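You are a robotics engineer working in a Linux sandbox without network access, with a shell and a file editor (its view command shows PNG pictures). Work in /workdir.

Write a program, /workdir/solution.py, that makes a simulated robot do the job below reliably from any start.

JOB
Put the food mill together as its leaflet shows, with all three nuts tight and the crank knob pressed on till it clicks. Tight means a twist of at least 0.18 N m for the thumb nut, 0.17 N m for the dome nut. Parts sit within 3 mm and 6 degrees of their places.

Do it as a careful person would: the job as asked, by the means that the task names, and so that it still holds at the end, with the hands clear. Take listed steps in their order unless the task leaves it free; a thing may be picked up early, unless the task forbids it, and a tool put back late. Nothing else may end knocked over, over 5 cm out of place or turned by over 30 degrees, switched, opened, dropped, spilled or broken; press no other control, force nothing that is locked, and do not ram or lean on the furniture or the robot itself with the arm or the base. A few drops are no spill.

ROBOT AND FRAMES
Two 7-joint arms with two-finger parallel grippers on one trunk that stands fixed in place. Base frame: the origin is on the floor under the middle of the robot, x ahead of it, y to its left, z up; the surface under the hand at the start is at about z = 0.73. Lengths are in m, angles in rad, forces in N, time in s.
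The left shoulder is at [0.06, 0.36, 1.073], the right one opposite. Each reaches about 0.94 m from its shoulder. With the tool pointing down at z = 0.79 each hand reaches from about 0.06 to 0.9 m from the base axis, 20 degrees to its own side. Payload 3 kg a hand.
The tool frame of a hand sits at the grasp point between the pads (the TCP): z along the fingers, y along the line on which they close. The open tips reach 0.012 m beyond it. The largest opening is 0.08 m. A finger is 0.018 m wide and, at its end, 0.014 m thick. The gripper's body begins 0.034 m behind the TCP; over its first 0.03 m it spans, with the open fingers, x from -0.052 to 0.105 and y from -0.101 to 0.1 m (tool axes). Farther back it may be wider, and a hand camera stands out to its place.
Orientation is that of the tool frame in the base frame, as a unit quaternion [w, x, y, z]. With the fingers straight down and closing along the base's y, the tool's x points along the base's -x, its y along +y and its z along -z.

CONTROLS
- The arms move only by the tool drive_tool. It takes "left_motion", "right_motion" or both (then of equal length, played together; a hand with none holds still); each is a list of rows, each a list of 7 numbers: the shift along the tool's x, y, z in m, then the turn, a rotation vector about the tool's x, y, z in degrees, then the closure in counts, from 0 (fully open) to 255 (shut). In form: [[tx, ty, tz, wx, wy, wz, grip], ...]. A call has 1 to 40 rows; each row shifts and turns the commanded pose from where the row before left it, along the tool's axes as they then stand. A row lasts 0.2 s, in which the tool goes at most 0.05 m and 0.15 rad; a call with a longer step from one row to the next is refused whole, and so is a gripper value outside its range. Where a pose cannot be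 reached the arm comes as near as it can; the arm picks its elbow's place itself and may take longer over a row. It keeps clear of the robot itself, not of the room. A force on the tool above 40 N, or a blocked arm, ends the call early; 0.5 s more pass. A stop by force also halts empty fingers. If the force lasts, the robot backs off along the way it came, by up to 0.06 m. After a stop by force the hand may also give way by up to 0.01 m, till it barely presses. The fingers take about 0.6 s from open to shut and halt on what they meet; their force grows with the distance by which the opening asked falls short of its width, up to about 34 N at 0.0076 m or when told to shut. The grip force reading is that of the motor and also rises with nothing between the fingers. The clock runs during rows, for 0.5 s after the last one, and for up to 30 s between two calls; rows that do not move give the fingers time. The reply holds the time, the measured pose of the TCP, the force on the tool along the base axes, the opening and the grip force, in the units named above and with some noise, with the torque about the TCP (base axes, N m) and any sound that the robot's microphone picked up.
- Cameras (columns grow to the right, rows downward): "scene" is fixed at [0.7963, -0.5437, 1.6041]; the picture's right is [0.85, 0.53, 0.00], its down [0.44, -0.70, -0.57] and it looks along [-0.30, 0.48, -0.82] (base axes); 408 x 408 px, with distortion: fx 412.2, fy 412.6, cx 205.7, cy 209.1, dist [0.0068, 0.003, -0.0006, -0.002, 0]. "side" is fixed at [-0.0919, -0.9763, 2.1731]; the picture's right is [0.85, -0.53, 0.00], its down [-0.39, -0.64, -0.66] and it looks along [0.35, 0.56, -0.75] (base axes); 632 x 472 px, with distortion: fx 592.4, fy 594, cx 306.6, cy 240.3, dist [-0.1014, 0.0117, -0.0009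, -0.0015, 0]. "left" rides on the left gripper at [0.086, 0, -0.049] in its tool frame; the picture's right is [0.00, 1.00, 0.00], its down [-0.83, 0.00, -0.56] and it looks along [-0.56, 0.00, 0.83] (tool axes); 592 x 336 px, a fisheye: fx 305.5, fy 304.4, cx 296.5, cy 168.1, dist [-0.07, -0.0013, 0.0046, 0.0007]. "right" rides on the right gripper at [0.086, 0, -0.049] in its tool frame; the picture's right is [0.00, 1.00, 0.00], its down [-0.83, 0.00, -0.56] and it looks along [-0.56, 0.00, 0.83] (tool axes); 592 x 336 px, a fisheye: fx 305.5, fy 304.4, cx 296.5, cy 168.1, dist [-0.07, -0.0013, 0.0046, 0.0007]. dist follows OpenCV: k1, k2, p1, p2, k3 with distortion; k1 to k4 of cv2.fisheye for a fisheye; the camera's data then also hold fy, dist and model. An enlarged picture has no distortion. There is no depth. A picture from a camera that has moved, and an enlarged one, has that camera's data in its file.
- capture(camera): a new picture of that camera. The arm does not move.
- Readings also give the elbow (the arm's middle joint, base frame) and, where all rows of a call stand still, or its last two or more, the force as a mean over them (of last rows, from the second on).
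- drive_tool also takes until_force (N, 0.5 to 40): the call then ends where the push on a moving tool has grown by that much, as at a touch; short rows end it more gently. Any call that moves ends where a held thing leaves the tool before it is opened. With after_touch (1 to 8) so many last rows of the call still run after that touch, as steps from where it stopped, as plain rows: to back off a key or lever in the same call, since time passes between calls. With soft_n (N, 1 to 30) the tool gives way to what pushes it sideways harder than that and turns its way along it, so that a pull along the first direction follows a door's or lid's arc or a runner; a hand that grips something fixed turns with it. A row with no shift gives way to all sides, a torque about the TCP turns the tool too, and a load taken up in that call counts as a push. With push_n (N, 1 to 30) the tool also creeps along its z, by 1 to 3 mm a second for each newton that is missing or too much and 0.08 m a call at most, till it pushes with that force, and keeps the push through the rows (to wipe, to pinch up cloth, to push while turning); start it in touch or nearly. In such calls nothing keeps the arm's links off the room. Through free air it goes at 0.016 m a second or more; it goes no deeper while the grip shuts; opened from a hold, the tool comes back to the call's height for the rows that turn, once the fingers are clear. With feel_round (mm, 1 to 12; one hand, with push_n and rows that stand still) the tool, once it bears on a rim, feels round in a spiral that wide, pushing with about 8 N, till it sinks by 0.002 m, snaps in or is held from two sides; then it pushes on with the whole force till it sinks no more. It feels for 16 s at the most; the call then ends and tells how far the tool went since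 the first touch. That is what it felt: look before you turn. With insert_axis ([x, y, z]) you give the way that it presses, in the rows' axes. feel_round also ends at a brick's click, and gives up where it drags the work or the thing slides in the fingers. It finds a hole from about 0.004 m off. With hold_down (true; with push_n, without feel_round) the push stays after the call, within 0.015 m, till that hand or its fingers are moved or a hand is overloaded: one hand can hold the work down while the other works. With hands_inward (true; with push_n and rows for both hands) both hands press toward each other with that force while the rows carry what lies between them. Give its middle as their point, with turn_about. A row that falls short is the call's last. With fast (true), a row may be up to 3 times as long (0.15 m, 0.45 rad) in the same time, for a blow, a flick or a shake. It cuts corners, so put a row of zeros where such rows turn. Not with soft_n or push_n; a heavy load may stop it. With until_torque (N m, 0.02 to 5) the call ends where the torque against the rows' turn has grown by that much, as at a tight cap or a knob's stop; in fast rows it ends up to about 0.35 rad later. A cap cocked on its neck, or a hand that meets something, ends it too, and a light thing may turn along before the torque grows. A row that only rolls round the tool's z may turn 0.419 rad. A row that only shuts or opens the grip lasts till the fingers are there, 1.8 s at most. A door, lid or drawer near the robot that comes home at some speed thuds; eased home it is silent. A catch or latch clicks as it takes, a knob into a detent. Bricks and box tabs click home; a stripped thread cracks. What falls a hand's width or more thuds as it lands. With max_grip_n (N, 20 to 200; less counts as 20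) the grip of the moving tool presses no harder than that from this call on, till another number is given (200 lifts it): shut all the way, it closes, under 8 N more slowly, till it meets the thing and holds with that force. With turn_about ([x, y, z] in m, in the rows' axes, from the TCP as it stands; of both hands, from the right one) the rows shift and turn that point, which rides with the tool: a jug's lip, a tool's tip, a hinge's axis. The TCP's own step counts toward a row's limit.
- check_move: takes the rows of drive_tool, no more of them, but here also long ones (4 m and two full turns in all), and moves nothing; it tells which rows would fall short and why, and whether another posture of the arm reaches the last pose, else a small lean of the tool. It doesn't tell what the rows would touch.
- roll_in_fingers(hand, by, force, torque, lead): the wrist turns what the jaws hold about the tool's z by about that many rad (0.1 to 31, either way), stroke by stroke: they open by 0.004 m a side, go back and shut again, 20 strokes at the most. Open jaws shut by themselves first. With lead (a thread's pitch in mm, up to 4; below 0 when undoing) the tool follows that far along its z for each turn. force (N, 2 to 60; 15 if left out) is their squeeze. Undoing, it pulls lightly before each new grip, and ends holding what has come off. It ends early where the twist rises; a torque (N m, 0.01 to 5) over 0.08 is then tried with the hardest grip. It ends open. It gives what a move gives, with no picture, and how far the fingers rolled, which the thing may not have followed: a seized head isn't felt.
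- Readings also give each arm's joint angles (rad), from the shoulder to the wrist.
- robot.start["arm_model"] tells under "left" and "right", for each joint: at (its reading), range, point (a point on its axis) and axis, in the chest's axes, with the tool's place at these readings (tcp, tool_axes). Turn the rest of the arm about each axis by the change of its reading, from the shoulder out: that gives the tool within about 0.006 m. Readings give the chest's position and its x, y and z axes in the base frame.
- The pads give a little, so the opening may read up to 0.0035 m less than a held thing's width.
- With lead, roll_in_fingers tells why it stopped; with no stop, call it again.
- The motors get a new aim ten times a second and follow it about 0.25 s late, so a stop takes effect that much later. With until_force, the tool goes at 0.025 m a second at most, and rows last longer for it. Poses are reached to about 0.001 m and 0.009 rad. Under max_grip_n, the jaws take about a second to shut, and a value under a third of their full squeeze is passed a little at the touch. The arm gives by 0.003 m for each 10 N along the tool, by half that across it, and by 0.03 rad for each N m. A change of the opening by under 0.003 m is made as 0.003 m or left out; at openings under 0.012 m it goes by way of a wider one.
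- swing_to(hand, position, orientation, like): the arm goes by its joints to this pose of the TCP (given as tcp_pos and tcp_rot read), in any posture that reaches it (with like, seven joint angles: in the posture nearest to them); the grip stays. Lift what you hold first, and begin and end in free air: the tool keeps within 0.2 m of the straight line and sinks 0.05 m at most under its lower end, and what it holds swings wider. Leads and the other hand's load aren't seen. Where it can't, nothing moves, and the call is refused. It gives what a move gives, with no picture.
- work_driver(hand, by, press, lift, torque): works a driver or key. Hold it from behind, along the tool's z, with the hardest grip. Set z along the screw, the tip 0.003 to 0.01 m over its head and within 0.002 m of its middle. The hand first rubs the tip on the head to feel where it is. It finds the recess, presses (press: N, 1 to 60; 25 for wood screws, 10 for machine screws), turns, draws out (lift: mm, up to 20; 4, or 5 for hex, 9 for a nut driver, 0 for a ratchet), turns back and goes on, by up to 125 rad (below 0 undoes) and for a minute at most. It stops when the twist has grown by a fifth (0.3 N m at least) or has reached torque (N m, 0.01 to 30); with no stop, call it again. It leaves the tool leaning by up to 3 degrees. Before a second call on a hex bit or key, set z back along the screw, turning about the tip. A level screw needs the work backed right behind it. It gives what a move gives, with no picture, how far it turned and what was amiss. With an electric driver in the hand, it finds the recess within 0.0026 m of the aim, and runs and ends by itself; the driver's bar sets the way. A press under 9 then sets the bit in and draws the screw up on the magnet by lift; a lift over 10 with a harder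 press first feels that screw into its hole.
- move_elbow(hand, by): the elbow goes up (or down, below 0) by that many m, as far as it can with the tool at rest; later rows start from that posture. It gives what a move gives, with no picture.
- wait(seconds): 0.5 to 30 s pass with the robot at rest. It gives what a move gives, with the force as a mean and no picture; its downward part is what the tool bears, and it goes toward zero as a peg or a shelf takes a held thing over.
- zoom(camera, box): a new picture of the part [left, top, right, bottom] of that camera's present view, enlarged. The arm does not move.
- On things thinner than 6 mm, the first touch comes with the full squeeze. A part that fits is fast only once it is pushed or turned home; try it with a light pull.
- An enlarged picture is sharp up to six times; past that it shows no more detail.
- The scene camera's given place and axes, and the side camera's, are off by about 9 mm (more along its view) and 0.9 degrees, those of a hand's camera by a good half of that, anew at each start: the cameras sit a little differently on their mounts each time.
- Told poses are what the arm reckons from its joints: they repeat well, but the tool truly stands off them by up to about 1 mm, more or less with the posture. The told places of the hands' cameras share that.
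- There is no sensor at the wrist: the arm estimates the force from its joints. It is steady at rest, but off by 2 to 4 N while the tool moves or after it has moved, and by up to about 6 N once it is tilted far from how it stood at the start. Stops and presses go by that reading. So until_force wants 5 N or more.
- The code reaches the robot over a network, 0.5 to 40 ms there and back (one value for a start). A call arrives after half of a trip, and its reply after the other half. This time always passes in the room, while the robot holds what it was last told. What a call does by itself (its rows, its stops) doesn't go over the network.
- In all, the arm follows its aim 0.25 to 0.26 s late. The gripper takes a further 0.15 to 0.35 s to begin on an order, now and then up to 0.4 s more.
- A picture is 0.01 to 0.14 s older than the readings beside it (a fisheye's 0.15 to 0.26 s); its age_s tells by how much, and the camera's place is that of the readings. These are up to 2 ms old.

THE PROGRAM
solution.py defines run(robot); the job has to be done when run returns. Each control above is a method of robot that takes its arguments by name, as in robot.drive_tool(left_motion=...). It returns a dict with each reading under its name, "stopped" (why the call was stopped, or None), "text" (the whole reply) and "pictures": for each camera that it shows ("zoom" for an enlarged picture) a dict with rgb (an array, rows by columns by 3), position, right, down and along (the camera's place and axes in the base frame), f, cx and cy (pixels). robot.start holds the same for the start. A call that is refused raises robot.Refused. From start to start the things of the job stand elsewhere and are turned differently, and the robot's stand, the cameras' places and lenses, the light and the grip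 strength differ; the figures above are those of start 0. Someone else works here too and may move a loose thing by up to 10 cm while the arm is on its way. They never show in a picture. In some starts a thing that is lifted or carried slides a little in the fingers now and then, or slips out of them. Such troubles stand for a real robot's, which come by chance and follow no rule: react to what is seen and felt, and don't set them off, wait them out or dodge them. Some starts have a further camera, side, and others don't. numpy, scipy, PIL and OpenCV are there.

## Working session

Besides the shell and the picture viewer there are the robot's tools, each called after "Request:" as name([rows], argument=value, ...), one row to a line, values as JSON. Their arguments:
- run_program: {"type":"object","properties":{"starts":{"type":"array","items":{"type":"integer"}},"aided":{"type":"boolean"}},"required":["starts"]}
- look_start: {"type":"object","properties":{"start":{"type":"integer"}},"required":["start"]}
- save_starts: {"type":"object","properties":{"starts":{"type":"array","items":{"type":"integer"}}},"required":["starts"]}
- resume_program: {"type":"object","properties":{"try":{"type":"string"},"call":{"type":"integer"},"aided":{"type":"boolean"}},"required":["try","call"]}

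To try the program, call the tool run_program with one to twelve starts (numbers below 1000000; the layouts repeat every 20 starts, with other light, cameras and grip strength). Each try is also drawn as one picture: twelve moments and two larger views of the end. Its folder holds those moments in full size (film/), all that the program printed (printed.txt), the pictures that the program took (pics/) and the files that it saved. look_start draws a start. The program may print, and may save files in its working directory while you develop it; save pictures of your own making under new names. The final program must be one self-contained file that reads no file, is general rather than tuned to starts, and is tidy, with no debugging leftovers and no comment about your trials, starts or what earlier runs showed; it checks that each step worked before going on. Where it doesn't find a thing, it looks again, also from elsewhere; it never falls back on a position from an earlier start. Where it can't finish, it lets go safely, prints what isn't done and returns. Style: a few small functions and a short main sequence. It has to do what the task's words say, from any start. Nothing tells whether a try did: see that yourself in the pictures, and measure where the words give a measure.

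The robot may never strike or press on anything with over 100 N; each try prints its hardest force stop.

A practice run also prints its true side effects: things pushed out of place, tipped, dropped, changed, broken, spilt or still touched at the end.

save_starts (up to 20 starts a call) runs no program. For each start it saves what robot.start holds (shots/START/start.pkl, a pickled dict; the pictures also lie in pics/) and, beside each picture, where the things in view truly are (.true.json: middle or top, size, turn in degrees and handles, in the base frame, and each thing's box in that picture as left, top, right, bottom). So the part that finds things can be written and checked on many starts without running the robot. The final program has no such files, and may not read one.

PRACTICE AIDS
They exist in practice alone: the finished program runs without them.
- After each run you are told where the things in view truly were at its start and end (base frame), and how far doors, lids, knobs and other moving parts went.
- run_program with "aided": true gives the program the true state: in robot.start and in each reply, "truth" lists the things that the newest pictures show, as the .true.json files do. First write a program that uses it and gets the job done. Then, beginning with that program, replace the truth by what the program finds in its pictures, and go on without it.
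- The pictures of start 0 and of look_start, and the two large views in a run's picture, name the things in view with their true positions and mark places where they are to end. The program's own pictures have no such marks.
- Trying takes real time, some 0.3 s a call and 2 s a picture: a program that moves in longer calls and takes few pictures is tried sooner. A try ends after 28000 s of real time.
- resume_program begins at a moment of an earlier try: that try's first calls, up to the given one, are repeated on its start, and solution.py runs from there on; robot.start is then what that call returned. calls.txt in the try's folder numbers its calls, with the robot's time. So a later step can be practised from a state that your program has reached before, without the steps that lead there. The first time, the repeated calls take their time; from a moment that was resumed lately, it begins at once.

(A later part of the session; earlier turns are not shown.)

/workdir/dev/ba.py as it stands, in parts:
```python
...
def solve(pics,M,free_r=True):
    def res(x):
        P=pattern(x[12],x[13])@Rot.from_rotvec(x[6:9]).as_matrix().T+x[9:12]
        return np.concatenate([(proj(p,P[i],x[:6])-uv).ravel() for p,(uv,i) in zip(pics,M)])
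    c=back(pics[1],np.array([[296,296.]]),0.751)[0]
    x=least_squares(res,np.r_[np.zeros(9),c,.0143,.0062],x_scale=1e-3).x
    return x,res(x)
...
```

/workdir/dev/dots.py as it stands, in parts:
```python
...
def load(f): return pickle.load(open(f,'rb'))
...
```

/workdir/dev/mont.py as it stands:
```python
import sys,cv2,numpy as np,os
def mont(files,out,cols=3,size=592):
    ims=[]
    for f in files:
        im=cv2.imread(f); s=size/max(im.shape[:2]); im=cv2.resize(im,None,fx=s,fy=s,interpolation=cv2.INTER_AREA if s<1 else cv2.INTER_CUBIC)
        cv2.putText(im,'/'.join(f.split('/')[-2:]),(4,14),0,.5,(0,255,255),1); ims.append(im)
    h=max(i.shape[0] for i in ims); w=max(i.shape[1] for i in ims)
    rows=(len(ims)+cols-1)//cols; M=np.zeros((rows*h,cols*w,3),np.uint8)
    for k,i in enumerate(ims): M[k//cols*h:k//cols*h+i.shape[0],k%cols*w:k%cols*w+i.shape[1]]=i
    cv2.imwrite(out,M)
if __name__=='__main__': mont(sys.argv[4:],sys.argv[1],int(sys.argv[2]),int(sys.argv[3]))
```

View /workdir/v/b.png

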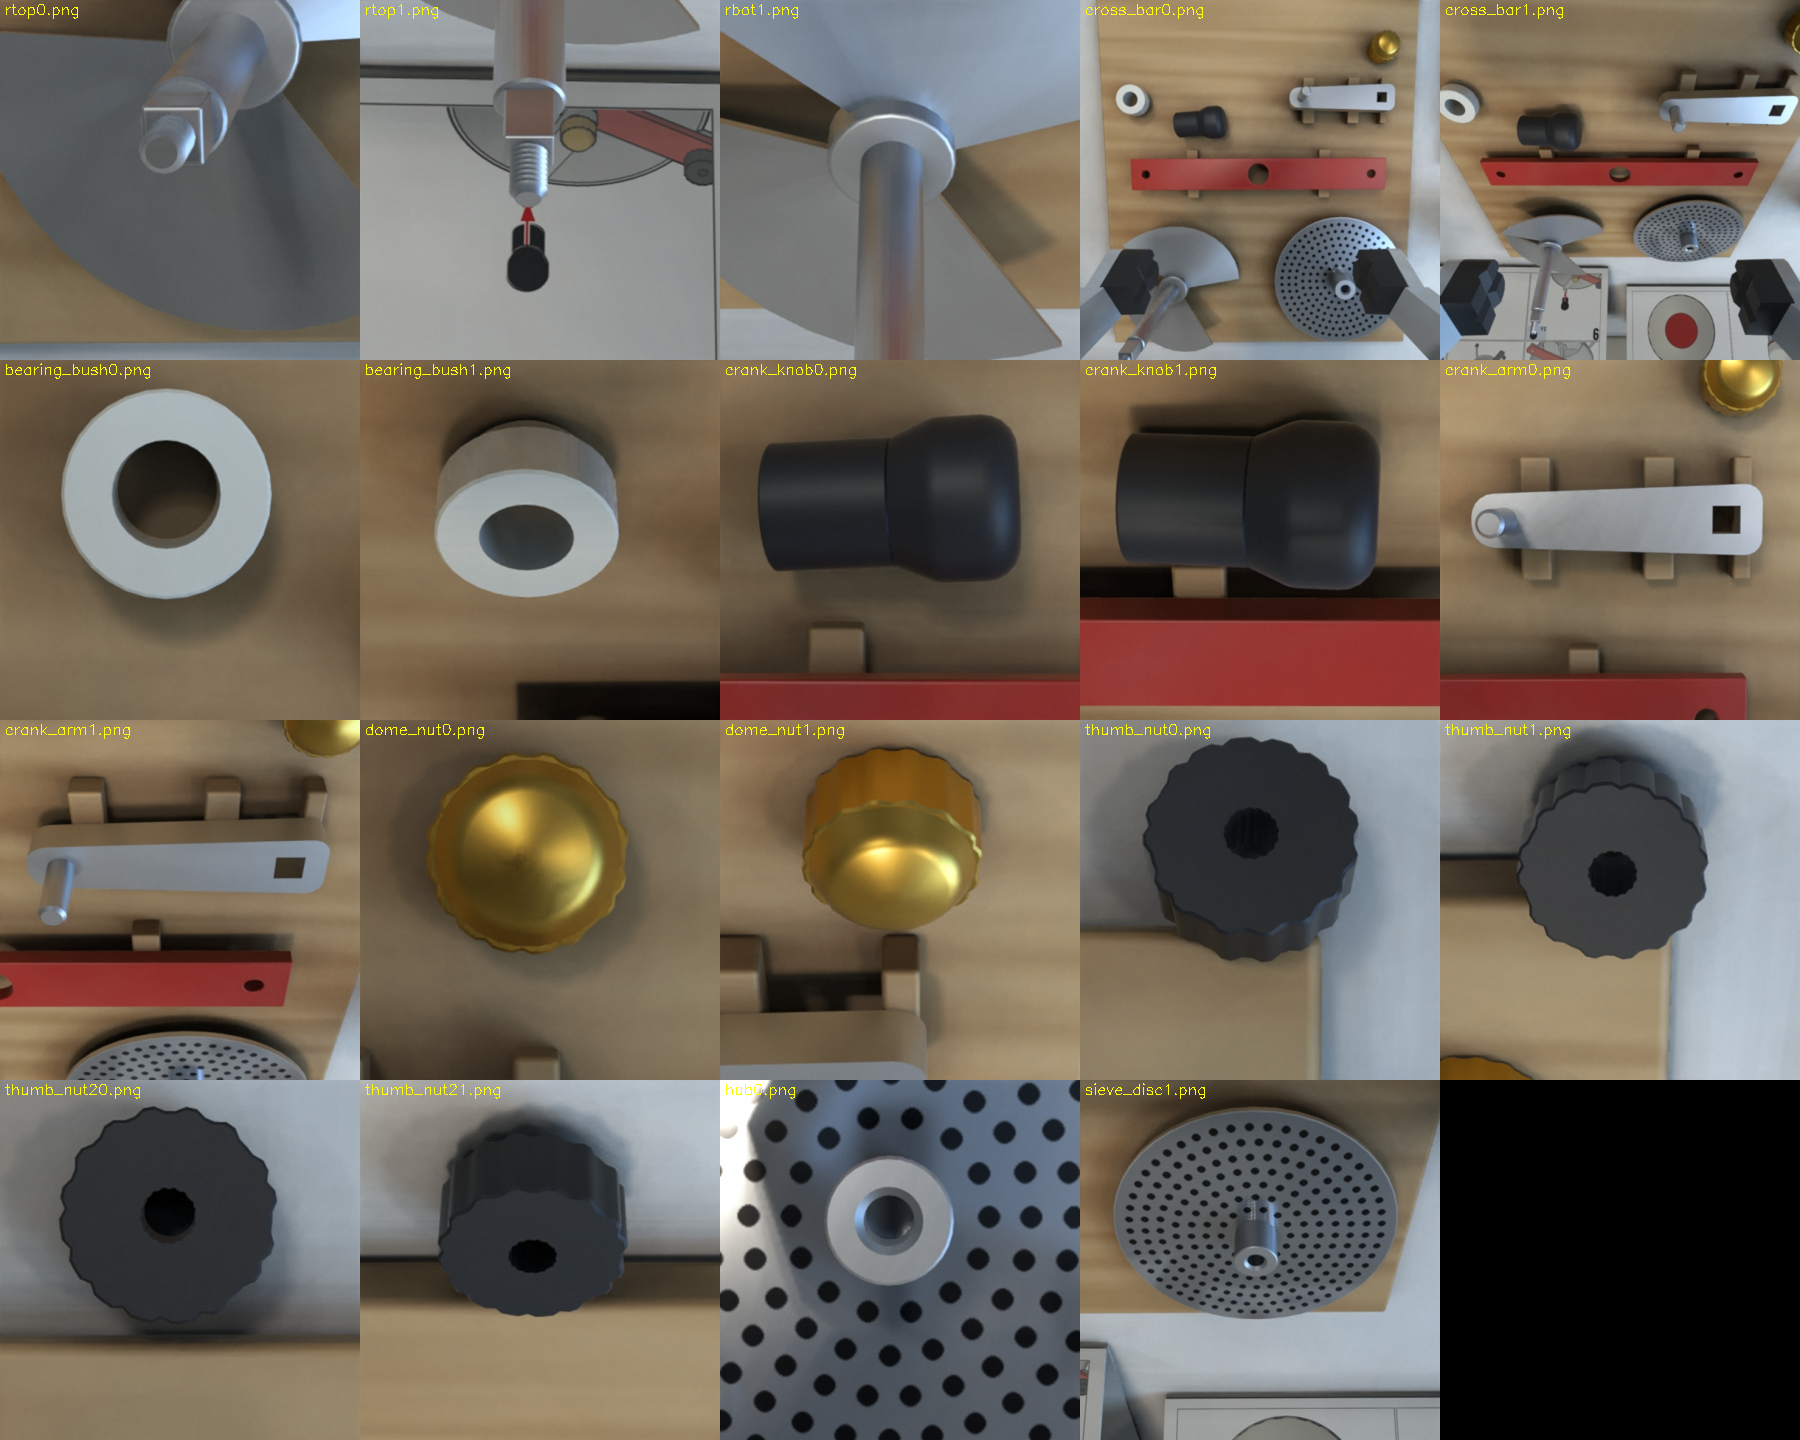

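```bash
cd /workdir; python3 - <<'E'
import pickle,json,numpy as np,glob
S={}
for s in range(20):
    T={}
    for f in glob.glob(f'shots/{s}/pics/*.true.json'):
        d=json.load(open(f)); 
        for t in (d if isinstance(d,list) else d.get('things',d)): T[(t['name'],tuple(t.get('centre',t.get('top',[0]))))]=t
    for (n,c),t in T.items(): S.setdefault(n,[]).append(tuple(t['size']))
for n,v in S.items(): print(n,len(v),set(v))
st=pickle.load(open('shots/0/start.pkl','rb')); print([k for k in st]); print({k:v for k,v in st['pictures']['right'].items() if k!='rgb'})
print([ (a['at'],a['range']) for a in st['arm_model']['left']['joints']] if 'joints' in st['arm_model']['left'] else st['arm_model']['left'])
E
python3 dev/mont.py v/a.png 5 360 $(for s in $(seq 0 19); do echo shots/$s/pics/000_scene.png; done)
```

```text
Traceback (most recent call last):
  File "<stdin>", line 8, in <module>
KeyError: 'size'
```

View /workdir/v/a.png

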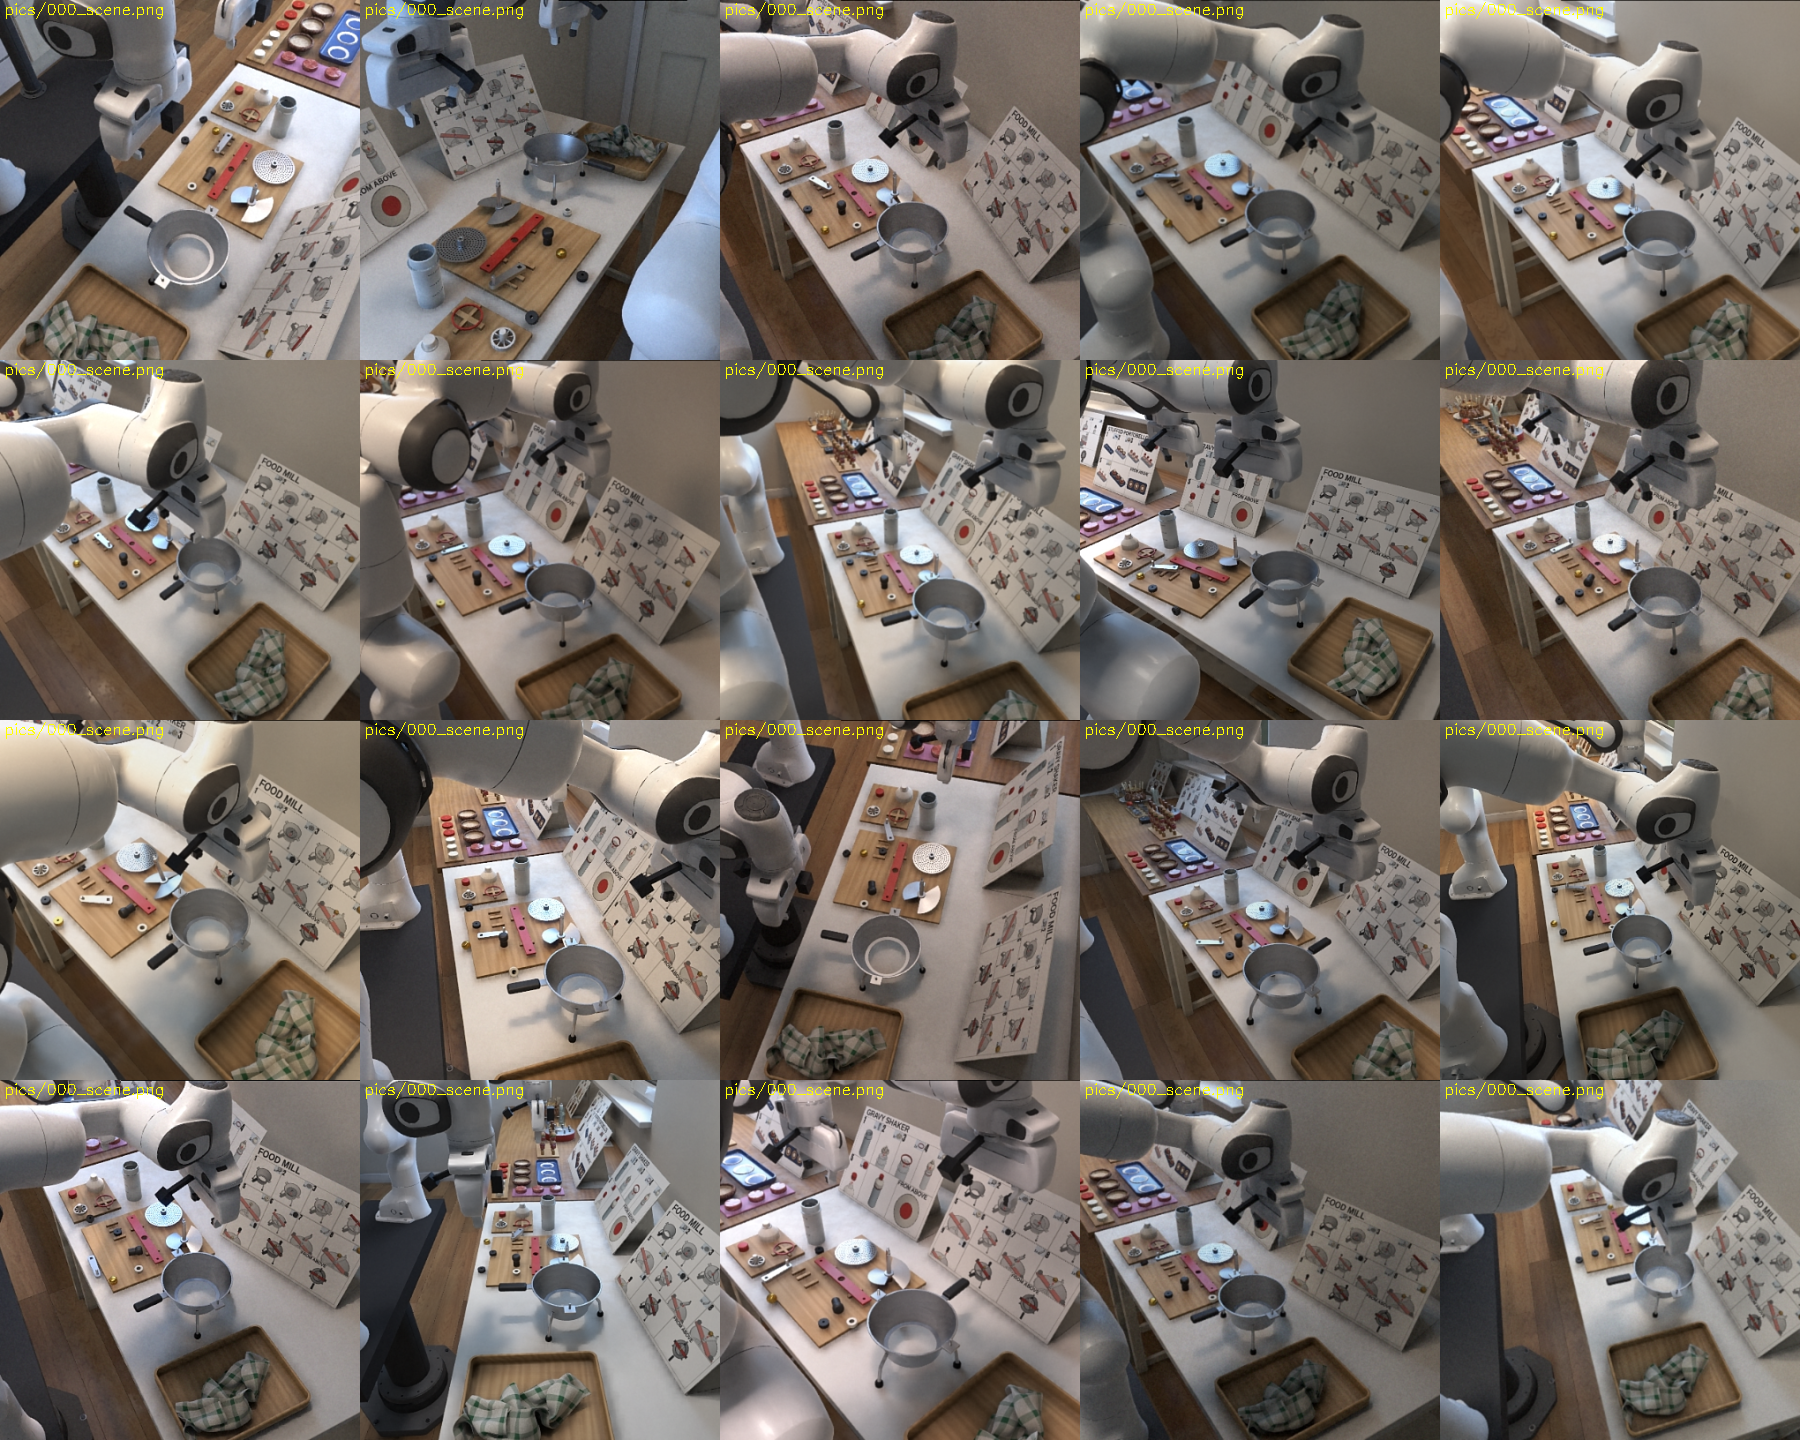

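```bash
mkdir -p /workdir/src; cd /workdir/src; cat > a_geometry.py <<'E'
"""Assembles the food mill in the order of its leaflet.

Every part is found by fitting the edges of its model to pictures of the hand cameras.
Lengths are in mm, angles in degrees, and poses are 4 x 4 matrices in the base frame.
"""
import itertools

import cv2
import numpy as np
from scipy.spatial import cKDTree
from scipy.spatial.transform import Rotation


class Trouble(Exception):
    """A step did not work."""


# ---------------------------------------------------------------- poses

def shift(x=0.0, y=0.0, z=0.0):
    pose = np.eye(4)
    pose[:3, 3] = x, y, z
    return pose


def turn(x=0.0, y=0.0, z=0.0):
    """The turn by a rotation vector."""
    pose = np.eye(4)
    pose[:3, :3] = Rotation.from_rotvec([x, y, z], degrees=True).as_matrix()
    return pose


def rotvec(pose):
    return Rotation.from_matrix(pose[:3, :3]).as_rotvec(degrees=True)


def placed(pose, place):
    """The same orientation at another place."""
    pose = pose.copy()
    pose[:3, 3] = place
    return pose


def moved(pose, points):
    return np.asarray(points) @ pose[:3, :3].T + pose[:3, 3]


def unit(vectors):
    return vectors / (np.linalg.norm(vectors, axis=-1, keepdims=True) + 1e-12)


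def angle(a, b):
    return np.degrees(np.arccos(np.clip(np.dot(a, b), -1, 1)))


def grid(*axes):
    return np.stack(np.meshgrid(*axes, indexing='ij'), -1).reshape(-1, len(axes)).astype(float)


inv, norm = np.linalg.inv, np.linalg.norm
UP = np.array([0.0, 0.0, 1.0])
DOWN = turn(y=180)


# ---------------------------------------------------------------- models

def sheet(net):
    """The triangles of a net of points."""
    a, b, c, d = net[:-1, :-1], net[1:, :-1], net[1:, 1:], net[:-1, 1:]
    faces = np.concatenate([np.stack(corners, 2).reshape(-1, 3, 3) for corners in ((a, b, c), (a, c, d))])
    return faces[norm(np.cross(faces[:, 1] - faces[:, 0], faces[:, 2] - faces[:, 0]), axis=1) > 1e-6]


def loft(outline, profile, x=0.0, y=0.0):
    """A closed outline, scaled and raised by each (scale, height) of the profile."""
    ring = np.array([*outline, outline[0]], float)
    return sheet(np.array([np.c_[ring * scale + (x, y), np.full(len(ring), z)] for scale, z in profile]))


def lathe(profile, x=0.0, y=0.0, sides=32):
    around = (np.arange(sides) + 0.5) * 2 * np.pi / sides
    return loft(np.c_[np.cos(around), np.sin(around)] * (1 + 3.3 / sides ** 2), profile, x, y)


def prism(outline, low, high, x=0.0, y=0.0):
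    return loft(outline, [(0, low), (1, low), (1, high), (0, high)], x, y)


def block(x0, x1, y0, y1, z0, z1):
    corners = np.array([(-1, -1), (1, -1), (1, 1), (-1, 1)]) * ((x1 - x0) / 2, (y1 - y0) / 2)
    return prism(corners, z0, z1, (x0 + x1) / 2, (y0 + y1) / 2)


class Shape:
    """A model: its triangles, and points along every edge that can show in a picture."""

    def __init__(self, *solids, wires=(), spacing=2.0):
        self.faces = np.concatenate([np.zeros((0, 3, 3)), *solids])
        edges = {(tuple(a), tuple(b)): [] for a, b in wires}
        for face in self.faces.round(5).tolist():
            for a, b, c in (face, face[1:] + face[:1], face[2:] + face[:2]):
                edges.setdefault(tuple(sorted((tuple(a), tuple(b)))), []).append(c)
        rows = []
        for (a, b), tips in edges.items():
            a, b = np.array(a), np.array(b)
            along, length = unit(b - a), norm(b - a)
            wings = np.array((tips * 2)[:2] if tips else [a, a]) - a
            wings = unit(wings - np.outer(wings @ along, along))
            bend = 180 - angle(*wings)
            count = max(1, round(length / spacing)) * (bend > 1)
            rows += [(a + (b - a) * (i + 0.5) / count, along, wings, bend > 38, length / count) for i in range(count)]
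        self.points, self.tangents, self.wings, self.sharp, self.lengths = map(np.array, zip(*rows))
        self.radius = norm(self.points, axis=1).max()

    def edges(self, pose, eye, screens=()):
        """The creases and outlines that the eye sees: points, directions and lengths."""
        local = moved(inv(pose), eye)
        sides = np.einsum('ij,ikj->ik', np.cross(self.tangents, self.points - local), self.wings)
        shown = np.flatnonzero(self.sharp | (sides[:, 0] * sides[:, 1] > 0))
        points = moved(pose, self.points[shown])
        seen = ~hidden(points, eye, np.concatenate([moved(pose, self.faces), *screens]))
        return points[seen], self.tangents[shown[seen]] @ pose[:3, :3].T, self.lengths[shown[seen]]


def hidden(points, eye, faces):
    """Which points lie behind one of the triangles."""
    faces = faces - eye
    planes = np.cross(faces, np.roll(faces, -1, axis=1))
    volume = np.einsum('ij,ij->i', planes[:, 0], faces[:, 2])
    usable = np.abs(volume) > 1e-3
    a, b, c = (planes[usable] / volume[usable, None, None]).transpose(1, 0, 2)
    rays = points - eye
    rays -= 0.4 * unit(rays)
    u, v, w = rays @ a.T, rays @ b.T, rays @ c.T
    return ((u >= 0) & (v >= 0) & (w >= 0) & (u + v + w > 1)).any(axis=1)


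E
cat > c_vision.py <<'E'
# ---------------------------------------------------------------- pictures

def sample(image, pixels):
    """The image's values at an array of (column, row) pairs; zero outside."""
    flat = pixels.reshape(-1, 2).astype(np.float32)
    padded = np.resize(flat, (len(flat) // 512 + 1, 512, 2))
    values = cv2.remap(image, padded, None, cv2.INTER_LINEAR)
    return values.reshape(-1, *image.shape[2:])[:len(flat)].reshape(*pixels.shape[:-1], *image.shape[2:])


def edge_field(rgb):
    """For each pixel the edge through it: its doubled angle, with a length from 0 to 1."""
    image = cv2.GaussianBlur(np.sqrt(rgb.astype(np.float32) + 10), (0, 0), 1.0)
    gx, gy = (cv2.Sobel(image, -1, dx, 1 - dx, scale=1 / 8) for dx in (1, 0))
    strength = np.sqrt((gx ** 2 + gy ** 2).sum(2)) + 1e-6
    floor = 0.06 + 2 * np.percentile(strength, 30)
    field = np.dstack([(gx ** 2 - gy ** 2).sum(2), (2 * gx * gy).sum(2)])
    return field / (strength * np.hypot(strength, floor + cv2.GaussianBlur(strength, (0, 0), 2.5)))[..., None]


class View:
    """An enlarged picture, the pose of its camera, and what hides things in it."""

    def __init__(self, picture, camera, screens=()):
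        self.rgb, self.camera, self.eye, self.screens = picture['rgb'], camera, camera[:3, 3], list(screens)
        self.focal, self.middle = picture['f'], np.array([picture['cx'], picture['cy']])
        self.fields = {0: edge_field(self.rgb)}

    def pixels(self, points):
        local = (points - self.eye) @ self.camera[:3, :3]
        return local[..., :2] / np.maximum(local[..., 2:], 1) * self.focal + self.middle

    def scale(self, point):
        """Pixels for each mm at that point."""
        return self.focal / max(30, (point - self.eye) @ self.camera[:3, 2])

    def field(self, blur):
        """The edge field, widened to about so many pixels."""
        level = max(0, round(2 * np.log2(blur / 1.3)))
        if level not in self.fields:
            width = 2 ** (level / 2)
            wide = cv2.GaussianBlur(self.fields[0], (0, 0), 1.3 * np.sqrt(width ** 2 - 1)) * width
            self.fields[level] = wide / (1 + (wide ** 2).sum(2, keepdims=True) ** 2) ** 0.25
        return self.fields[level]

    def edges(self, shape, pose, screens=()):
        """The shape's edge points in the picture: places, normals in space, doubled angles, weights."""
        points, tangents, lengths = shape.edges(pose, self.eye, [*self.screens, *screens])
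        pixels = self.pixels(points)
        inside = ((pixels > 4) & (pixels < np.array(self.rgb.shape[1::-1]) - 5)).all(1)
        across = np.cross(tangents, unit(points - self.eye))
        x, y = unit((across @ self.camera[:3, :3])[:, :2]).T
        found = points, unit(across), np.c_[x * x - y * y, 2 * x * y], lengths * norm(across, axis=1)
        return [values[inside] for values in found]


# ---------------------------------------------------------------- fitting

def nearest_edges(view, points, normals, angles, reach):
    """How far each point is from a picture edge that runs its way, and how clear that edge is."""
    scale = view.scale(points.mean(0))
    reach = max(reach, 2.5 / scale)
    steps = np.linspace(-reach, reach, 21)
    pixels = view.pixels(points[:, None] + normals[:, None] * steps[:, None])
    profile = np.einsum('ijk,ik->ij', sample(view.field(reach * scale / 6), pixels), angles)
    before, here, after = profile[:, :-2], profile[:, 1:-1], profile[:, 2:]
    peaks = ((here > before) & (here >= after)) * here.clip(0) * np.exp(-(steps[1:-1] / reach) ** 2)
    best = np.arange(len(points)), peaks.argmax(1)
    bias = (before - after)[best] / np.minimum(2 * (before - 2 * here + after)[best], -1e-9)
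    offsets = steps[1 + best[1]] + bias.clip(-0.5, 0.5) * reach / 10
    return offsets / reach, reach, (peaks[best] > 0) * ((here[best] - 0.1) / 0.4).clip(0, 1)


def refine(shape, pose, views, reach=3.0, finest=0.3, stiff=(1e-4,) * 6, screens=()):
    """Pulls the shape onto the pictures' edges. Gives its pose and the share of its edges that are there.

    stiff holds the shifts along and the turns about the shape's own axes to their first values.
    """
    strayed, stiff = np.zeros(6), np.diag(stiff)
    for reach in [*np.geomspace(reach, finest, 7), finest, finest]:
        rows, matched, total = [], 0, 1e-9
        for view in views:
            points, normals, angles, weights = view.edges(shape, pose, screens)
            if len(points):
                offsets, span, clear = nearest_edges(view, points, normals, angles, reach)
                normals, arms = normals @ pose[:3, :3], moved(inv(pose), points) / shape.radius
                rows.append(np.c_[normals, np.cross(arms, normals), offsets * span, np.full(len(points), span),
                                  clear * weights])
                matched, total = matched + (clear * (abs(offsets) < 0.6)) @ weights, total + weights.sum()
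        if matched == 0:
            return pose, 0.0
        rows, step = np.concatenate(rows), np.zeros(6)
        slopes, (gaps, spans, trust) = rows[:, :6], rows[:, 6:].T
        for _ in range(4):
            weights = trust / total / (1 + (3 * (gaps - slopes @ step) / spans) ** 2) * (spans.min() / spans) ** 2
            step = np.linalg.solve(slopes.T * weights @ slopes + stiff + 1e-4 * np.eye(6),
                                   slopes.T * weights @ gaps - stiff @ strayed)
        strayed += step
        pose = pose @ shift(*step[:3]) @ turn(*np.degrees(step[3:] / shape.radius))
    return pose, matched / total


def search(shape, poses, views, offsets, blur, screens=()):
    """Slides each pose over the offsets. Gives the poses where they fit best, the best first."""
    found = []
    for pose in poses:
        scores, total = np.zeros(len(offsets)), 1e-9
        for view in views:
            points, _, angles, weights = view.edges(shape, pose, screens)
            some = slice(None, None, len(points) // 80 + 1)
            field = view.field(blur * view.scale(pose[:3, 3]))
            values = sample(field, view.pixels(points[some] + offsets[:, None]))
            scores += values.reshape(len(offsets), -1) @ (angles * weights[:, None])[some].ravel()
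            total += weights[some].sum()
        found.append((scores.max() / total, shift(*offsets[scores.argmax()]) @ pose))
    return [pose for _, pose in sorted(found, key=lambda pair: -pair[0])]


E
cat > d_hand.py <<'E'
# ---------------------------------------------------------------- the hands

CAMERA = shift(86, 0, -49) @ turn(y=-34.25) @ turn(z=90)
FINGER_EDGES = [((8.86, 9.43, -4.46), (8.71, 9.47, 9.23)), ((8.75, 8.05, -4.70), (-8.40, 7.99, -4.88)),
                ((-8.89, 8.71, -4.45), (-8.46, 0.59, -4.44)), ((7.58, 9.66, 11.91), (6.52, 0.66, 12.52)),
                ((9.17, 8.12, -5.18), (10.44, 17.74, -21.58)), ((-9.04, 8.20, -5.16), (-9.86, 15.02, -17.10)),
                ((8.90, 15.96, -5.18), (10.27, 23.90, -19.07)), ((8.80, 14.29, -4.61), (9.06, 14.00, 9.12)),
                ((-8.62, -0.01, -4.78), (-8.70, -0.06, 1.64))]


def hand_blocks(opening):
    """Boxes round the fingers, the body, the camera and the wrist, in the tool frame."""
    gap = opening / 2
    finger = [(-9, 9, gap, gap + 14.5, -5, 12), (-10.5, 10.5, gap + 8, gap + 21, -13, -5),
              (-10.5, 10.5, gap + 12, gap + 27, -34, -13)]
    mirrored = [(x0, x1, -y1, -y0, z0, z1) for x0, x1, y0, y1, z0, z1 in finger]
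    return np.array(finger + mirrored + [(-21, 21, -101, 101, -105, -34), (-52, -21, -16, 16, -80, -44),
                                         (72, 106, -14, 14, -80, -43), (21, 80, -6, 6, -100, -62),
                                         (-48, 48, -48, 48, -220, -105)])


def tool_pose(place, yaw, pitch=0.0):
    """Fingers down. At yaw 0 the camera is on the robot's side; a positive pitch raises it."""
    return shift(*place) @ turn(z=yaw) @ turn(y=pitch) @ DOWN


def yaw_and_lean(pose):
    """A tool's orientation as a yaw within the wrist's range, followed by a lean."""
    swing = np.cross(-UP, pose[:3, 2])
    lean = unit(swing) * angle(-UP, pose[:3, 2])
    return (rotvec(turn(*-lean) @ pose @ DOWN)[2] + 115) % 360 - 115, lean


def rows_along(poses, grip, stride=45.0, sweep=8.0):
    """The rows of drive_tool that lead from the first of the poses through the others."""
    path = [poses[0]]
    for start, goal in zip(poses, poses[1:]):
        (yaw0, lean0), (yaw1, lean1) = yaw_and_lean(start), yaw_and_lean(goal)
        way = goal[:3, 3] - start[:3, 3]
        if abs(yaw1 - yaw0) > 340:
            yaw1 -= 360 * np.sign(yaw1 - yaw0)
        count = int(max(norm(way) / stride, (abs(yaw1 - yaw0) + norm(lean1 - lean0)) / sweep)) + 1
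        for part in np.arange(1, count + 1) / count:
            path.append(shift(*start[:3, 3] + part * way) @ turn(*lean0 + part * (lean1 - lean0))
                        @ turn(z=yaw0 + part * (yaw1 - yaw0)) @ DOWN)
    steps = [inv(a) @ b for a, b in zip(path, path[1:])]
    return [[*(step[:3, 3] / 1000).tolist(), *rotvec(step).tolist(), grip] for step in steps]


class Hand:
    """One arm with its gripper and its camera."""

    def __init__(self, robot, side):
        self.robot, self.side, self.grip, self.mount = robot, side, 0, CAMERA
        self.sign = 1 if side == 'left' else -1
        self.read(robot.start)

    def read(self, reply):
        w, *xyz = reply[self.side + '_tcp_rot']
        self.pose = shift(*np.multiply(reply[self.side + '_tcp_pos'], 1000))
        self.pose[:3, :3] = Rotation.from_quat([*xyz, w]).as_matrix()
        self.opening = reply[self.side + '_opening'] * 1000
        self.reply = reply
        return reply

    def drive(self, rows, **guards):
        for first in range(0, len(rows), 40):
            if self.read(self.robot.drive_tool(**{self.side + '_motion': rows[first:first + 40]}, **guards))['stopped']:
                break
        return self.reply

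    def still(self, count):
        return [[0, 0, 0, 0, 0, 0, self.grip]] * count

    def move(self, *poses, stride=45.0, **guards):
        return self.drive(rows_along([self.pose, *poses], self.grip, stride) + self.still(1), **guards)

    def reaches(self, *poses):
        rows = rows_along([self.pose, *poses], self.grip, 200, 45)
        return 'would fall short' not in self.robot.check_move(**{self.side + '_motion': rows})['text']

    def open(self, width=80.0):
        self.grip = int(np.clip(255 * (1 - width / 80), 0, 255))
        self.drive(self.still(1))

    def zoom(self, column, row, half):
        half = int(np.clip(half, 45, 168))
        left = int(np.clip(column - half, 0, 592 - 2 * half))
        top = int(np.clip(row - half, 0, 336 - 2 * half))
        reply = self.robot.zoom(camera=self.side, box=[left, top, left + 2 * half, top + 2 * half])
        picture = reply['pictures']['zoom']
        left, _, right = np.linalg.svd(np.transpose([picture['right'], picture['down'], picture['along']]))
        self.pose[:3, :3] = left @ right @ CAMERA[:3, :3].T
        return picture

    def look(self, point, radius):
        """An enlarged picture of what lies within the radius of the point."""
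        local = moved(inv(self.pose @ self.mount), point)
        off = np.arctan2(norm(local[:2]), local[2])
        column, row = (296, 168) + 305 * off * (1 - 0.07 * off ** 2) * unit(local[:2])
        picture = self.zoom(column, row, 320 * np.arctan(radius / norm(local)))
        fingers = [block(*box + np.tile((-0.6, 0.6), 3)) for box in hand_blocks(self.opening)[:7]]
        return View(picture, self.pose @ self.mount, [moved(self.pose, np.concatenate(fingers))])

    def calibrate(self):
        """Finds how the camera sits on its mount, from the edges of the open fingers."""
        finger = np.array(FINGER_EDGES) + (0, self.opening / 2, 0)
        fingers = Shape(wires=[*finger, *finger * (1, -1, 1)], spacing=0.7)
        views = [View(self.zoom(296 + side * 145, 281, 55), CAMERA) for side in (-1, 1)]
        steps = np.arange(-14, 14.1, 1.5)
        guesses = [search(fingers, [np.eye(4)], views, grid(steps, steps, steps), blur)[0] for blur in (0.5, 0.8, 1.2)]
        pose, share = max((refine(fingers, guess, views, 1.5, 0.15, (1e-7,) * 6) for guess in guesses),
                          key=lambda fit: fit[1])
        self.mount = inv(pose) @ CAMERA
        return share


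E
cd /workdir; python3 - <<'E'
import pickle,numpy as np,time
exec(open('src/a_geometry.py').read()+open('src/c_vision.py').read()+open('src/d_hand.py').read())
np.set_printoptions(precision=2,suppress=True)
st=pickle.load(open('shots/0/start.pkl','rb')); print({k:v for k,v in st['pictures']['right'].items() if k!='rgb'})
print(CAMERA.round(4).tolist())
keys,H,S,do=pickle.load(open('dev/fing.pkl','rb'))
for (s,a),h in zip(keys,H):
    pics=[pickle.load(open(f'runs/005_start{s}/fin_{a}0_{g}.pkl','rb')) for g in (-1,1)]
    hd=Hand.__new__(Hand); hd.opening=pics[0]['opening']*1e3; it=iter(pics); hd.zoom=lambda *a: next(it)
    t=time.time(); sh=hd.calibrate(); D=inv(CAMERA)@hd.mount
    print(s,a,round(sh,2),rotvec(D),D[:3,3],'|',rotvec(D)-np.degrees(h[:3]),D[:3,3]-h[3:]*1e3,round(time.time()-t,1), pics[0]['cx'],pics[0]['f'])
E
grep -m3 -n "zoom" runs/005_start3/calls.txt; grep zoom runs/005_start3/calls.txt | tail -5
```

```text
{'position': array([ 0.43, -0.21,  1.17]), 'right': array([ 0.,  1., -0.]), 'down': array([ 0.83, -0.  ,  0.56]), 'along': array([ 0.56, -0.  , -0.83]), 'f': 305.5, 'cx': 296.5, 'cy': 168.1, 'fy': 304.4, 'dist': array([-0.07, -0.  ,  0.  ,  0.  ]), 'model': 'fisheye', 'age_s': 0.245}
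[[0.0, -0.8266, -0.5628, 86.0], [1.0, 0.0, 0.0, 0.0], [0.0, -0.5628, 0.8266, -49.0], [0.0, 0.0, 0.0, 1.0]]
3 r 0.97 [-0.73 -0.16  0.01] [3.53 2.52 3.54] | [-0.04 -0.12  0.06] [ 0.27 -0.05  0.05] 0.3 858.7 920.2
3 l 0.97 [-0.8   0.29 -0.38] [2.67 1.92 6.35] | [-0.04  0.13 -0.09] [-0.37 -0.07  0.  ] 0.3 858.7 920.2
7 r 0.97 [-0.63 -0.25  0.41] [ 0.33  1.27 -7.04] | [-0.03 -0.21  0.08] [ 0.45 -0.04  0.02] 0.3 858.7 920.2
7 l 0.96 [-0.68 -0.08  0.33] [-3.65 -2.84 -7.05] | [-0.02  0.    0.  ] [-0.03 -0.04  0.03] 0.3 858.7 920.2
14 r 0.97 [-1.05  0.29  0.13] [ 4.11 -1.87 -0.64] | [-0.03 -0.18  0.08] [ 0.4  -0.07 -0.01] 0.3 858.7 920.2
14 l 0.95 [-0.35  0.25  0.44] [-0.74 -5.17  0.56] | [ 0.03  0.08 -0.06] [-0.25 -0.01 -0.11] 0.3 858.7 920.2
17 r 0.97 [-0.33 -0.85 -0.07] [ 4.08  0.45 -6.45] | [-0.07 -0.19  0.09] [ 0.43 -0.05  0.17] 0.3 857.1 926.1
17 l 0.96 [-0.84  0.79 -0.22] [ 1.26 -5.46 10.81] | [ 0.11  0.18 -0.12] [-0.46  0.16 -0.08] 0.3 857.1 926.1
3:3 6.7 s zoom
5:5 8.8 s zoom
7:7 10.4 s zoom
55 63.9 s zoom
56 64.0 s zoom
58 66.1 s zoom
59 66.1 s zoom
61 68.3 s zoom
```

```bash
cd /workdir; cat > dev/e5.py <<'E'
import pickle
def viewpoint(point, yaw, pitch, distance):
    tool = tool_pose((0, 0, 0), yaw, pitch)
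    camera = tool @ CAMERA
    return placed(tool, point - distance * camera[:3, 2] - camera[:3, 3])
def keep(D, name, view, hand):
    D[name] = dict(pic=dict(rgb=view.rgb, f=view.focal, cx=view.middle[0], cy=view.middle[1]), camera=view.camera, screens=view.screens, tool=hand.pose.copy(), mount=hand.mount, side=hand.side)
def run(robot):
    D = {'truth': robot.start['truth']}
    R, L = Hand(robot, 'right'), Hand(robot, 'left')
    for h in (R, L): D['cal' + h.side] = h.calibrate()
    T = {}
    for t in robot.start['truth']:
        if 'centre' in t: T[t['name'] + '2' * (t['name'] in T)] = np.array(t['centre']) * 1e3
    names = ['mill hopper', 'sieve disc', 'paddle rotor', 'cross bar', 'bearing bush', 'crank arm', 'thumb nut', 'thumb nut2', 'dome nut', 'crank knob']
    rad = dict(zip(names, [150, 80, 85, 130, 30, 65, 30, 30, 30, 40]))
    L.move(tool_pose((300, 500, 1120), 0))
    for h in (R, L):
        for k, (x, y, pitch) in enumerate([(500, 300, 26), (500, 100, 26), (320, 100, 13), (320, 300, 13)]):
            tool = tool_pose((0, 0, 0), 0, pitch); tool = placed(tool, np.array([x, y * h.sign, 1200]) - (tool @ CAMERA)[:3, 3])
            h.move(tool); e = norm(h.pose[:3, 3] - tool[:3, 3])
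            if e > 3: print('short', h.side, k, round(e))
            keep(D, f's{h.side[0]}{k}', h.look(moved(h.pose @ h.mount, (0, 0, 400)), 1000), h)
        for n in names:
            if n not in T: print('no', n); continue
            X = T[n]
            if (X[1] > 90) != (h is L): continue
            az = np.degrees(np.arctan2(X[1] - 360 * h.sign, X[0] - 60))
            for k, dy in enumerate((-45, 45)):
                tool = viewpoint(X, az + dy, 5, 330)
                h.move(tool); e = norm(h.pose[:3, 3] - tool[:3, 3])
                if e > 3: print('short', n, k, round(e))
                keep(D, f'{n}_{k}', h.look(X, rad[n]), h)
        h.move(tool_pose((300, 500 * h.sign, 1120), 0))
    pickle.dump(D, open('D.pkl', 'wb'))
E
cat src/a_geometry.py src/c_vision.py src/d_hand.py dev/e5.py > solution.py
```

```text
(no output)
```

Request:
run_program(starts=[0,10], aided=true)

```text
start 0: the program ran to its end; ended at 88 s after 63 calls; force stops 0; side effects: none; picture: runs/006_start0/film.png
truly, at the start (base frame, m): mill hopper middle [0.581, -0.252, 0.799], turned -91.0 degrees; sieve disc middle [0.675, 0.125, 0.757], turned 90.0 degrees; paddle rotor middle [0.675, -0.025, 0.797], turned -90.0 degrees; cross bar middle [0.575, 0.05, 0.751], turned -90.0 degrees; bearing bush middle [0.51, -0.06, 0.747], turned 90.0 degrees; crank arm middle [0.51, 0.121, 0.763], turned -90.0 degrees; thumb nut middle [0.405, 0.186, 0.74], turned 80.0 degrees; thumb nut middle [0.399, 0.082, 0.737], turned -122.0 degrees; dome nut middle [0.464, 0.161, 0.748], turned -122.0 degrees; crank knob middle [0.531, 0.0, 0.753], turned -87.0 degrees; shaker beaker middle [0.63, 0.27, 0.796], turned -90.0 degrees; sealing ring middle [0.527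, 0.275, 0.75], turned 90.0 degrees; mill parts board middle [0.58, 0.05, 0.744], turned -90.0 degrees; mixing wheel middle [0.442, 0.275, 0.754], turned 90.0 degrees; shaker lid middle [0.527, 0.368, 0.766], turned 90.0 degrees; drying board middle [0.487, 0.32, 0.739], turned -90.0 degrees
truly, at the end (base frame, m): mill hopper middle [0.581, -0.252, 0.799], turned -91.0 degrees; sieve disc middle [0.675, 0.125, 0.757], turned 90.0 degrees; paddle rotor middle [0.675, -0.025, 0.797], turned -90.0 degrees; cross bar middle [0.575, 0.05, 0.751], turned -90.0 degrees; bearing bush middle [0.51, -0.06, 0.747], turned 90.0 degrees; crank arm middle [0.51, 0.121, 0.763], turned -90.0 degrees; thumb nut middle [0.405, 0.186, 0.74], turned 80.0 degrees; thumb nut middle [0.399, 0.082, 0.737], turned -122.0 degrees; dome nut middle [0.464, 0.161, 0.748], turned -122.0 degrees; crank knob middle [0.531, 0.0, 0.753], turned -87.0 degrees; goat cheese round middle [0.417, 0.573, 0.748], turned 90.0 degrees; goat cheese round middle [0.417, 0.639, 0.748], turned 90.0 degrees; spout cap middle [0.442, 0.36, 0.748], turned 90.0 degrees; tea towel middle [0.538, -0.529, 0.759], its own corners [[0.687, -0.484, 0.737], [0.55, -0.507, 0.737], [0.418, -0.603, 0.748], [0.509, -0.542, 0.788]], 19% lying open; goat cheese round middle [0.417, 0.705, 0.748], turned 90.0 degrees; shaker lid middle [0.527, 0.368, 0.766], turned 90.0 degrees

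start 10: the program ran to its end; ended at 88 s after 63 calls; force stops 0; side effects: none; picture: runs/006_start10/film.png
truly, at the start (base frame, m): mill hopper middle [0.477, -0.231, 0.799], turned -90.0 degrees; sieve disc middle [0.575, 0.125, 0.757], turned 90.0 degrees; paddle rotor middle [0.561, 0.002, 0.791], turned -170.0 degrees; cross bar middle [0.475, 0.05, 0.751], turned -90.0 degrees; bearing bush middle [0.421, -0.087, 0.747], turned 101.0 degrees; crank arm middle [0.389, 0.071, 0.758], turned 133.0 degrees; thumb nut middle [0.294, 0.172, 0.737], turned -133.0 degrees; thumb nut middle [0.433, 0.204, 0.742], turned 1.0 degrees; dome nut middle [0.28, 0.086, 0.738], turned 26.0 degrees; crank knob middle [0.427, -0.017, 0.753], turned -55.0 degrees; shaker beaker middle [0.53, 0.27, 0.796], turned -90.0 degrees; gravy shaker leaflet middle [0.844, 0.27, 0.863], turned -90.0 degrees; sealing ring middle [0.427, 0.275, 0.75], turned 90.0 degrees; food mill leaflet middle [0.777, -0.271, 0.863], turned -95.0 degrees; mill parts board middle [0.48, 0.05, 0.744], turned -90.0 degrees; shaker lid middle [0.427, 0.368, 0.766], turned 90.0 degrees
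truly, at the end (base frame, m): mill hopper middle [0.477, -0.231, 0.799], turned -90.0 degrees; sieve disc middle [0.575, 0.125, 0.757], turned 90.0 degrees; paddle rotor middle [0.561, 0.002, 0.791], turned -170.0 degrees; cross bar middle [0.475, 0.05, 0.751], turned -90.0 degrees; bearing bush middle [0.421, -0.087, 0.747], turned 101.0 degrees; crank arm middle [0.389, 0.071, 0.758], turned 133.0 degrees; thumb nut middle [0.294, 0.172, 0.737], turned -133.0 degrees; thumb nut middle [0.433, 0.204, 0.742], turned 1.0 degrees; dome nut middle [0.28, 0.086, 0.738], turned 26.0 degrees; crank knob middle [0.427, -0.017, 0.753], turned -55.0 degrees; goat cheese round middle [0.317, 0.573, 0.748], turned 90.0 degrees; tea towel middle [0.438, -0.529, 0.759], its own corners [[0.588, -0.483, 0.737], [0.45, -0.507, 0.737], [0.318, -0.603, 0.748], [0.409, -0.542, 0.788]], 19% lying open; goat cheese round middle [0.317, 0.639, 0.748], turned 90.0 degrees; spout cap middle [0.342, 0.36, 0.748], turned 90.0 degrees; shaker lid middle [0.427, 0.368, 0.766], turned 90.0 degrees; lamb patty middle [0.417, 0.607, 0.747], turned 90.0 degrees
```

```bash
cd /workdir; cat runs/006_start*/printed.txt; cat > dev/lib.py <<'E'
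import pickle, sys, time, glob, os
for f in sorted(glob.glob('/workdir/src/*.py')): exec(open(f).read())
np.set_printoptions(precision=2, suppress=True, linewidth=200)
def load(f): return pickle.load(open(f, 'rb'))
def data(s): return load(sorted(glob.glob(f'/workdir/runs/00[6-8]_start{s}/D.pkl'))[-1])
def mkview(d): return View(d['pic'], d['camera'], d['screens'])
def truth(D):
    T = {}
    for t in D['truth']:
        if 'centre' in t: T[t['name'] + '2' * (t['name'] in T)] = t
    return T
def tile(ims, out, cols=4, size=450):
    ims = [cv2.resize(i, None, fx=size / max(i.shape[:2]), fy=size / max(i.shape[:2]), interpolation=cv2.INTER_AREA if size < max(i.shape[:2]) else cv2.INTER_CUBIC) for i in ims]
    h, w = max(i.shape[0] for i in ims), max(i.shape[1] for i in ims)
    M = np.zeros(((len(ims) + cols - 1) // cols * h, cols * w, 3), np.uint8)
    for k, i in enumerate(ims): M[k // cols * h:k // cols * h + i.shape[0], k % cols * w:k % cols * w + i.shape[1]] = i
    cv2.imwrite('/workdir/v/' + out, M[..., ::-1])
def draw(view, items, crop=None, up=1, text='', screens=()):
    im = cv2.resize(view.rgb, None, fx=up, fy=up, interpolation=cv2.INTER_CUBIC); allp = []
    for shape, pose in items:
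        P = view.edges(shape, pose, screens)[0]; px = (view.pixels(P) + .5) * up - .5; allp.append(px)
        for u in px: cv2.circle(im, tuple((u * 16).astype(int)), 16, (0, 255, 0), -1, cv2.LINE_AA, 4)
    if crop and len(np.concatenate(allp)):
        a = np.concatenate(allp); c = (a.min(0) + a.max(0)) / 2; h = (a.max(0) - a.min(0)).max() / 2 * crop
        im = cv2.getRectSubPix(im, (int(2 * h), int(2 * h)), tuple(map(float, c)))
    if text: cv2.putText(im, text, (3, int(im.shape[0] / 18)), 0, im.shape[0] / 550, (255, 255, 0), max(1, im.shape[0] // 300))
    return im
E
cd dev; python3 - <<'E'
from lib import *
D=data(10); print(D['calright'],D['calleft'])
tile([D[f's{h}{k}']['pic']['rgb'] for h,k in ('r0','r1','l1','l0','r3','r2','l2','l3')],'a.png',4,480)
E
```

```text
0.9893534968263887 0.9835957838739127
```

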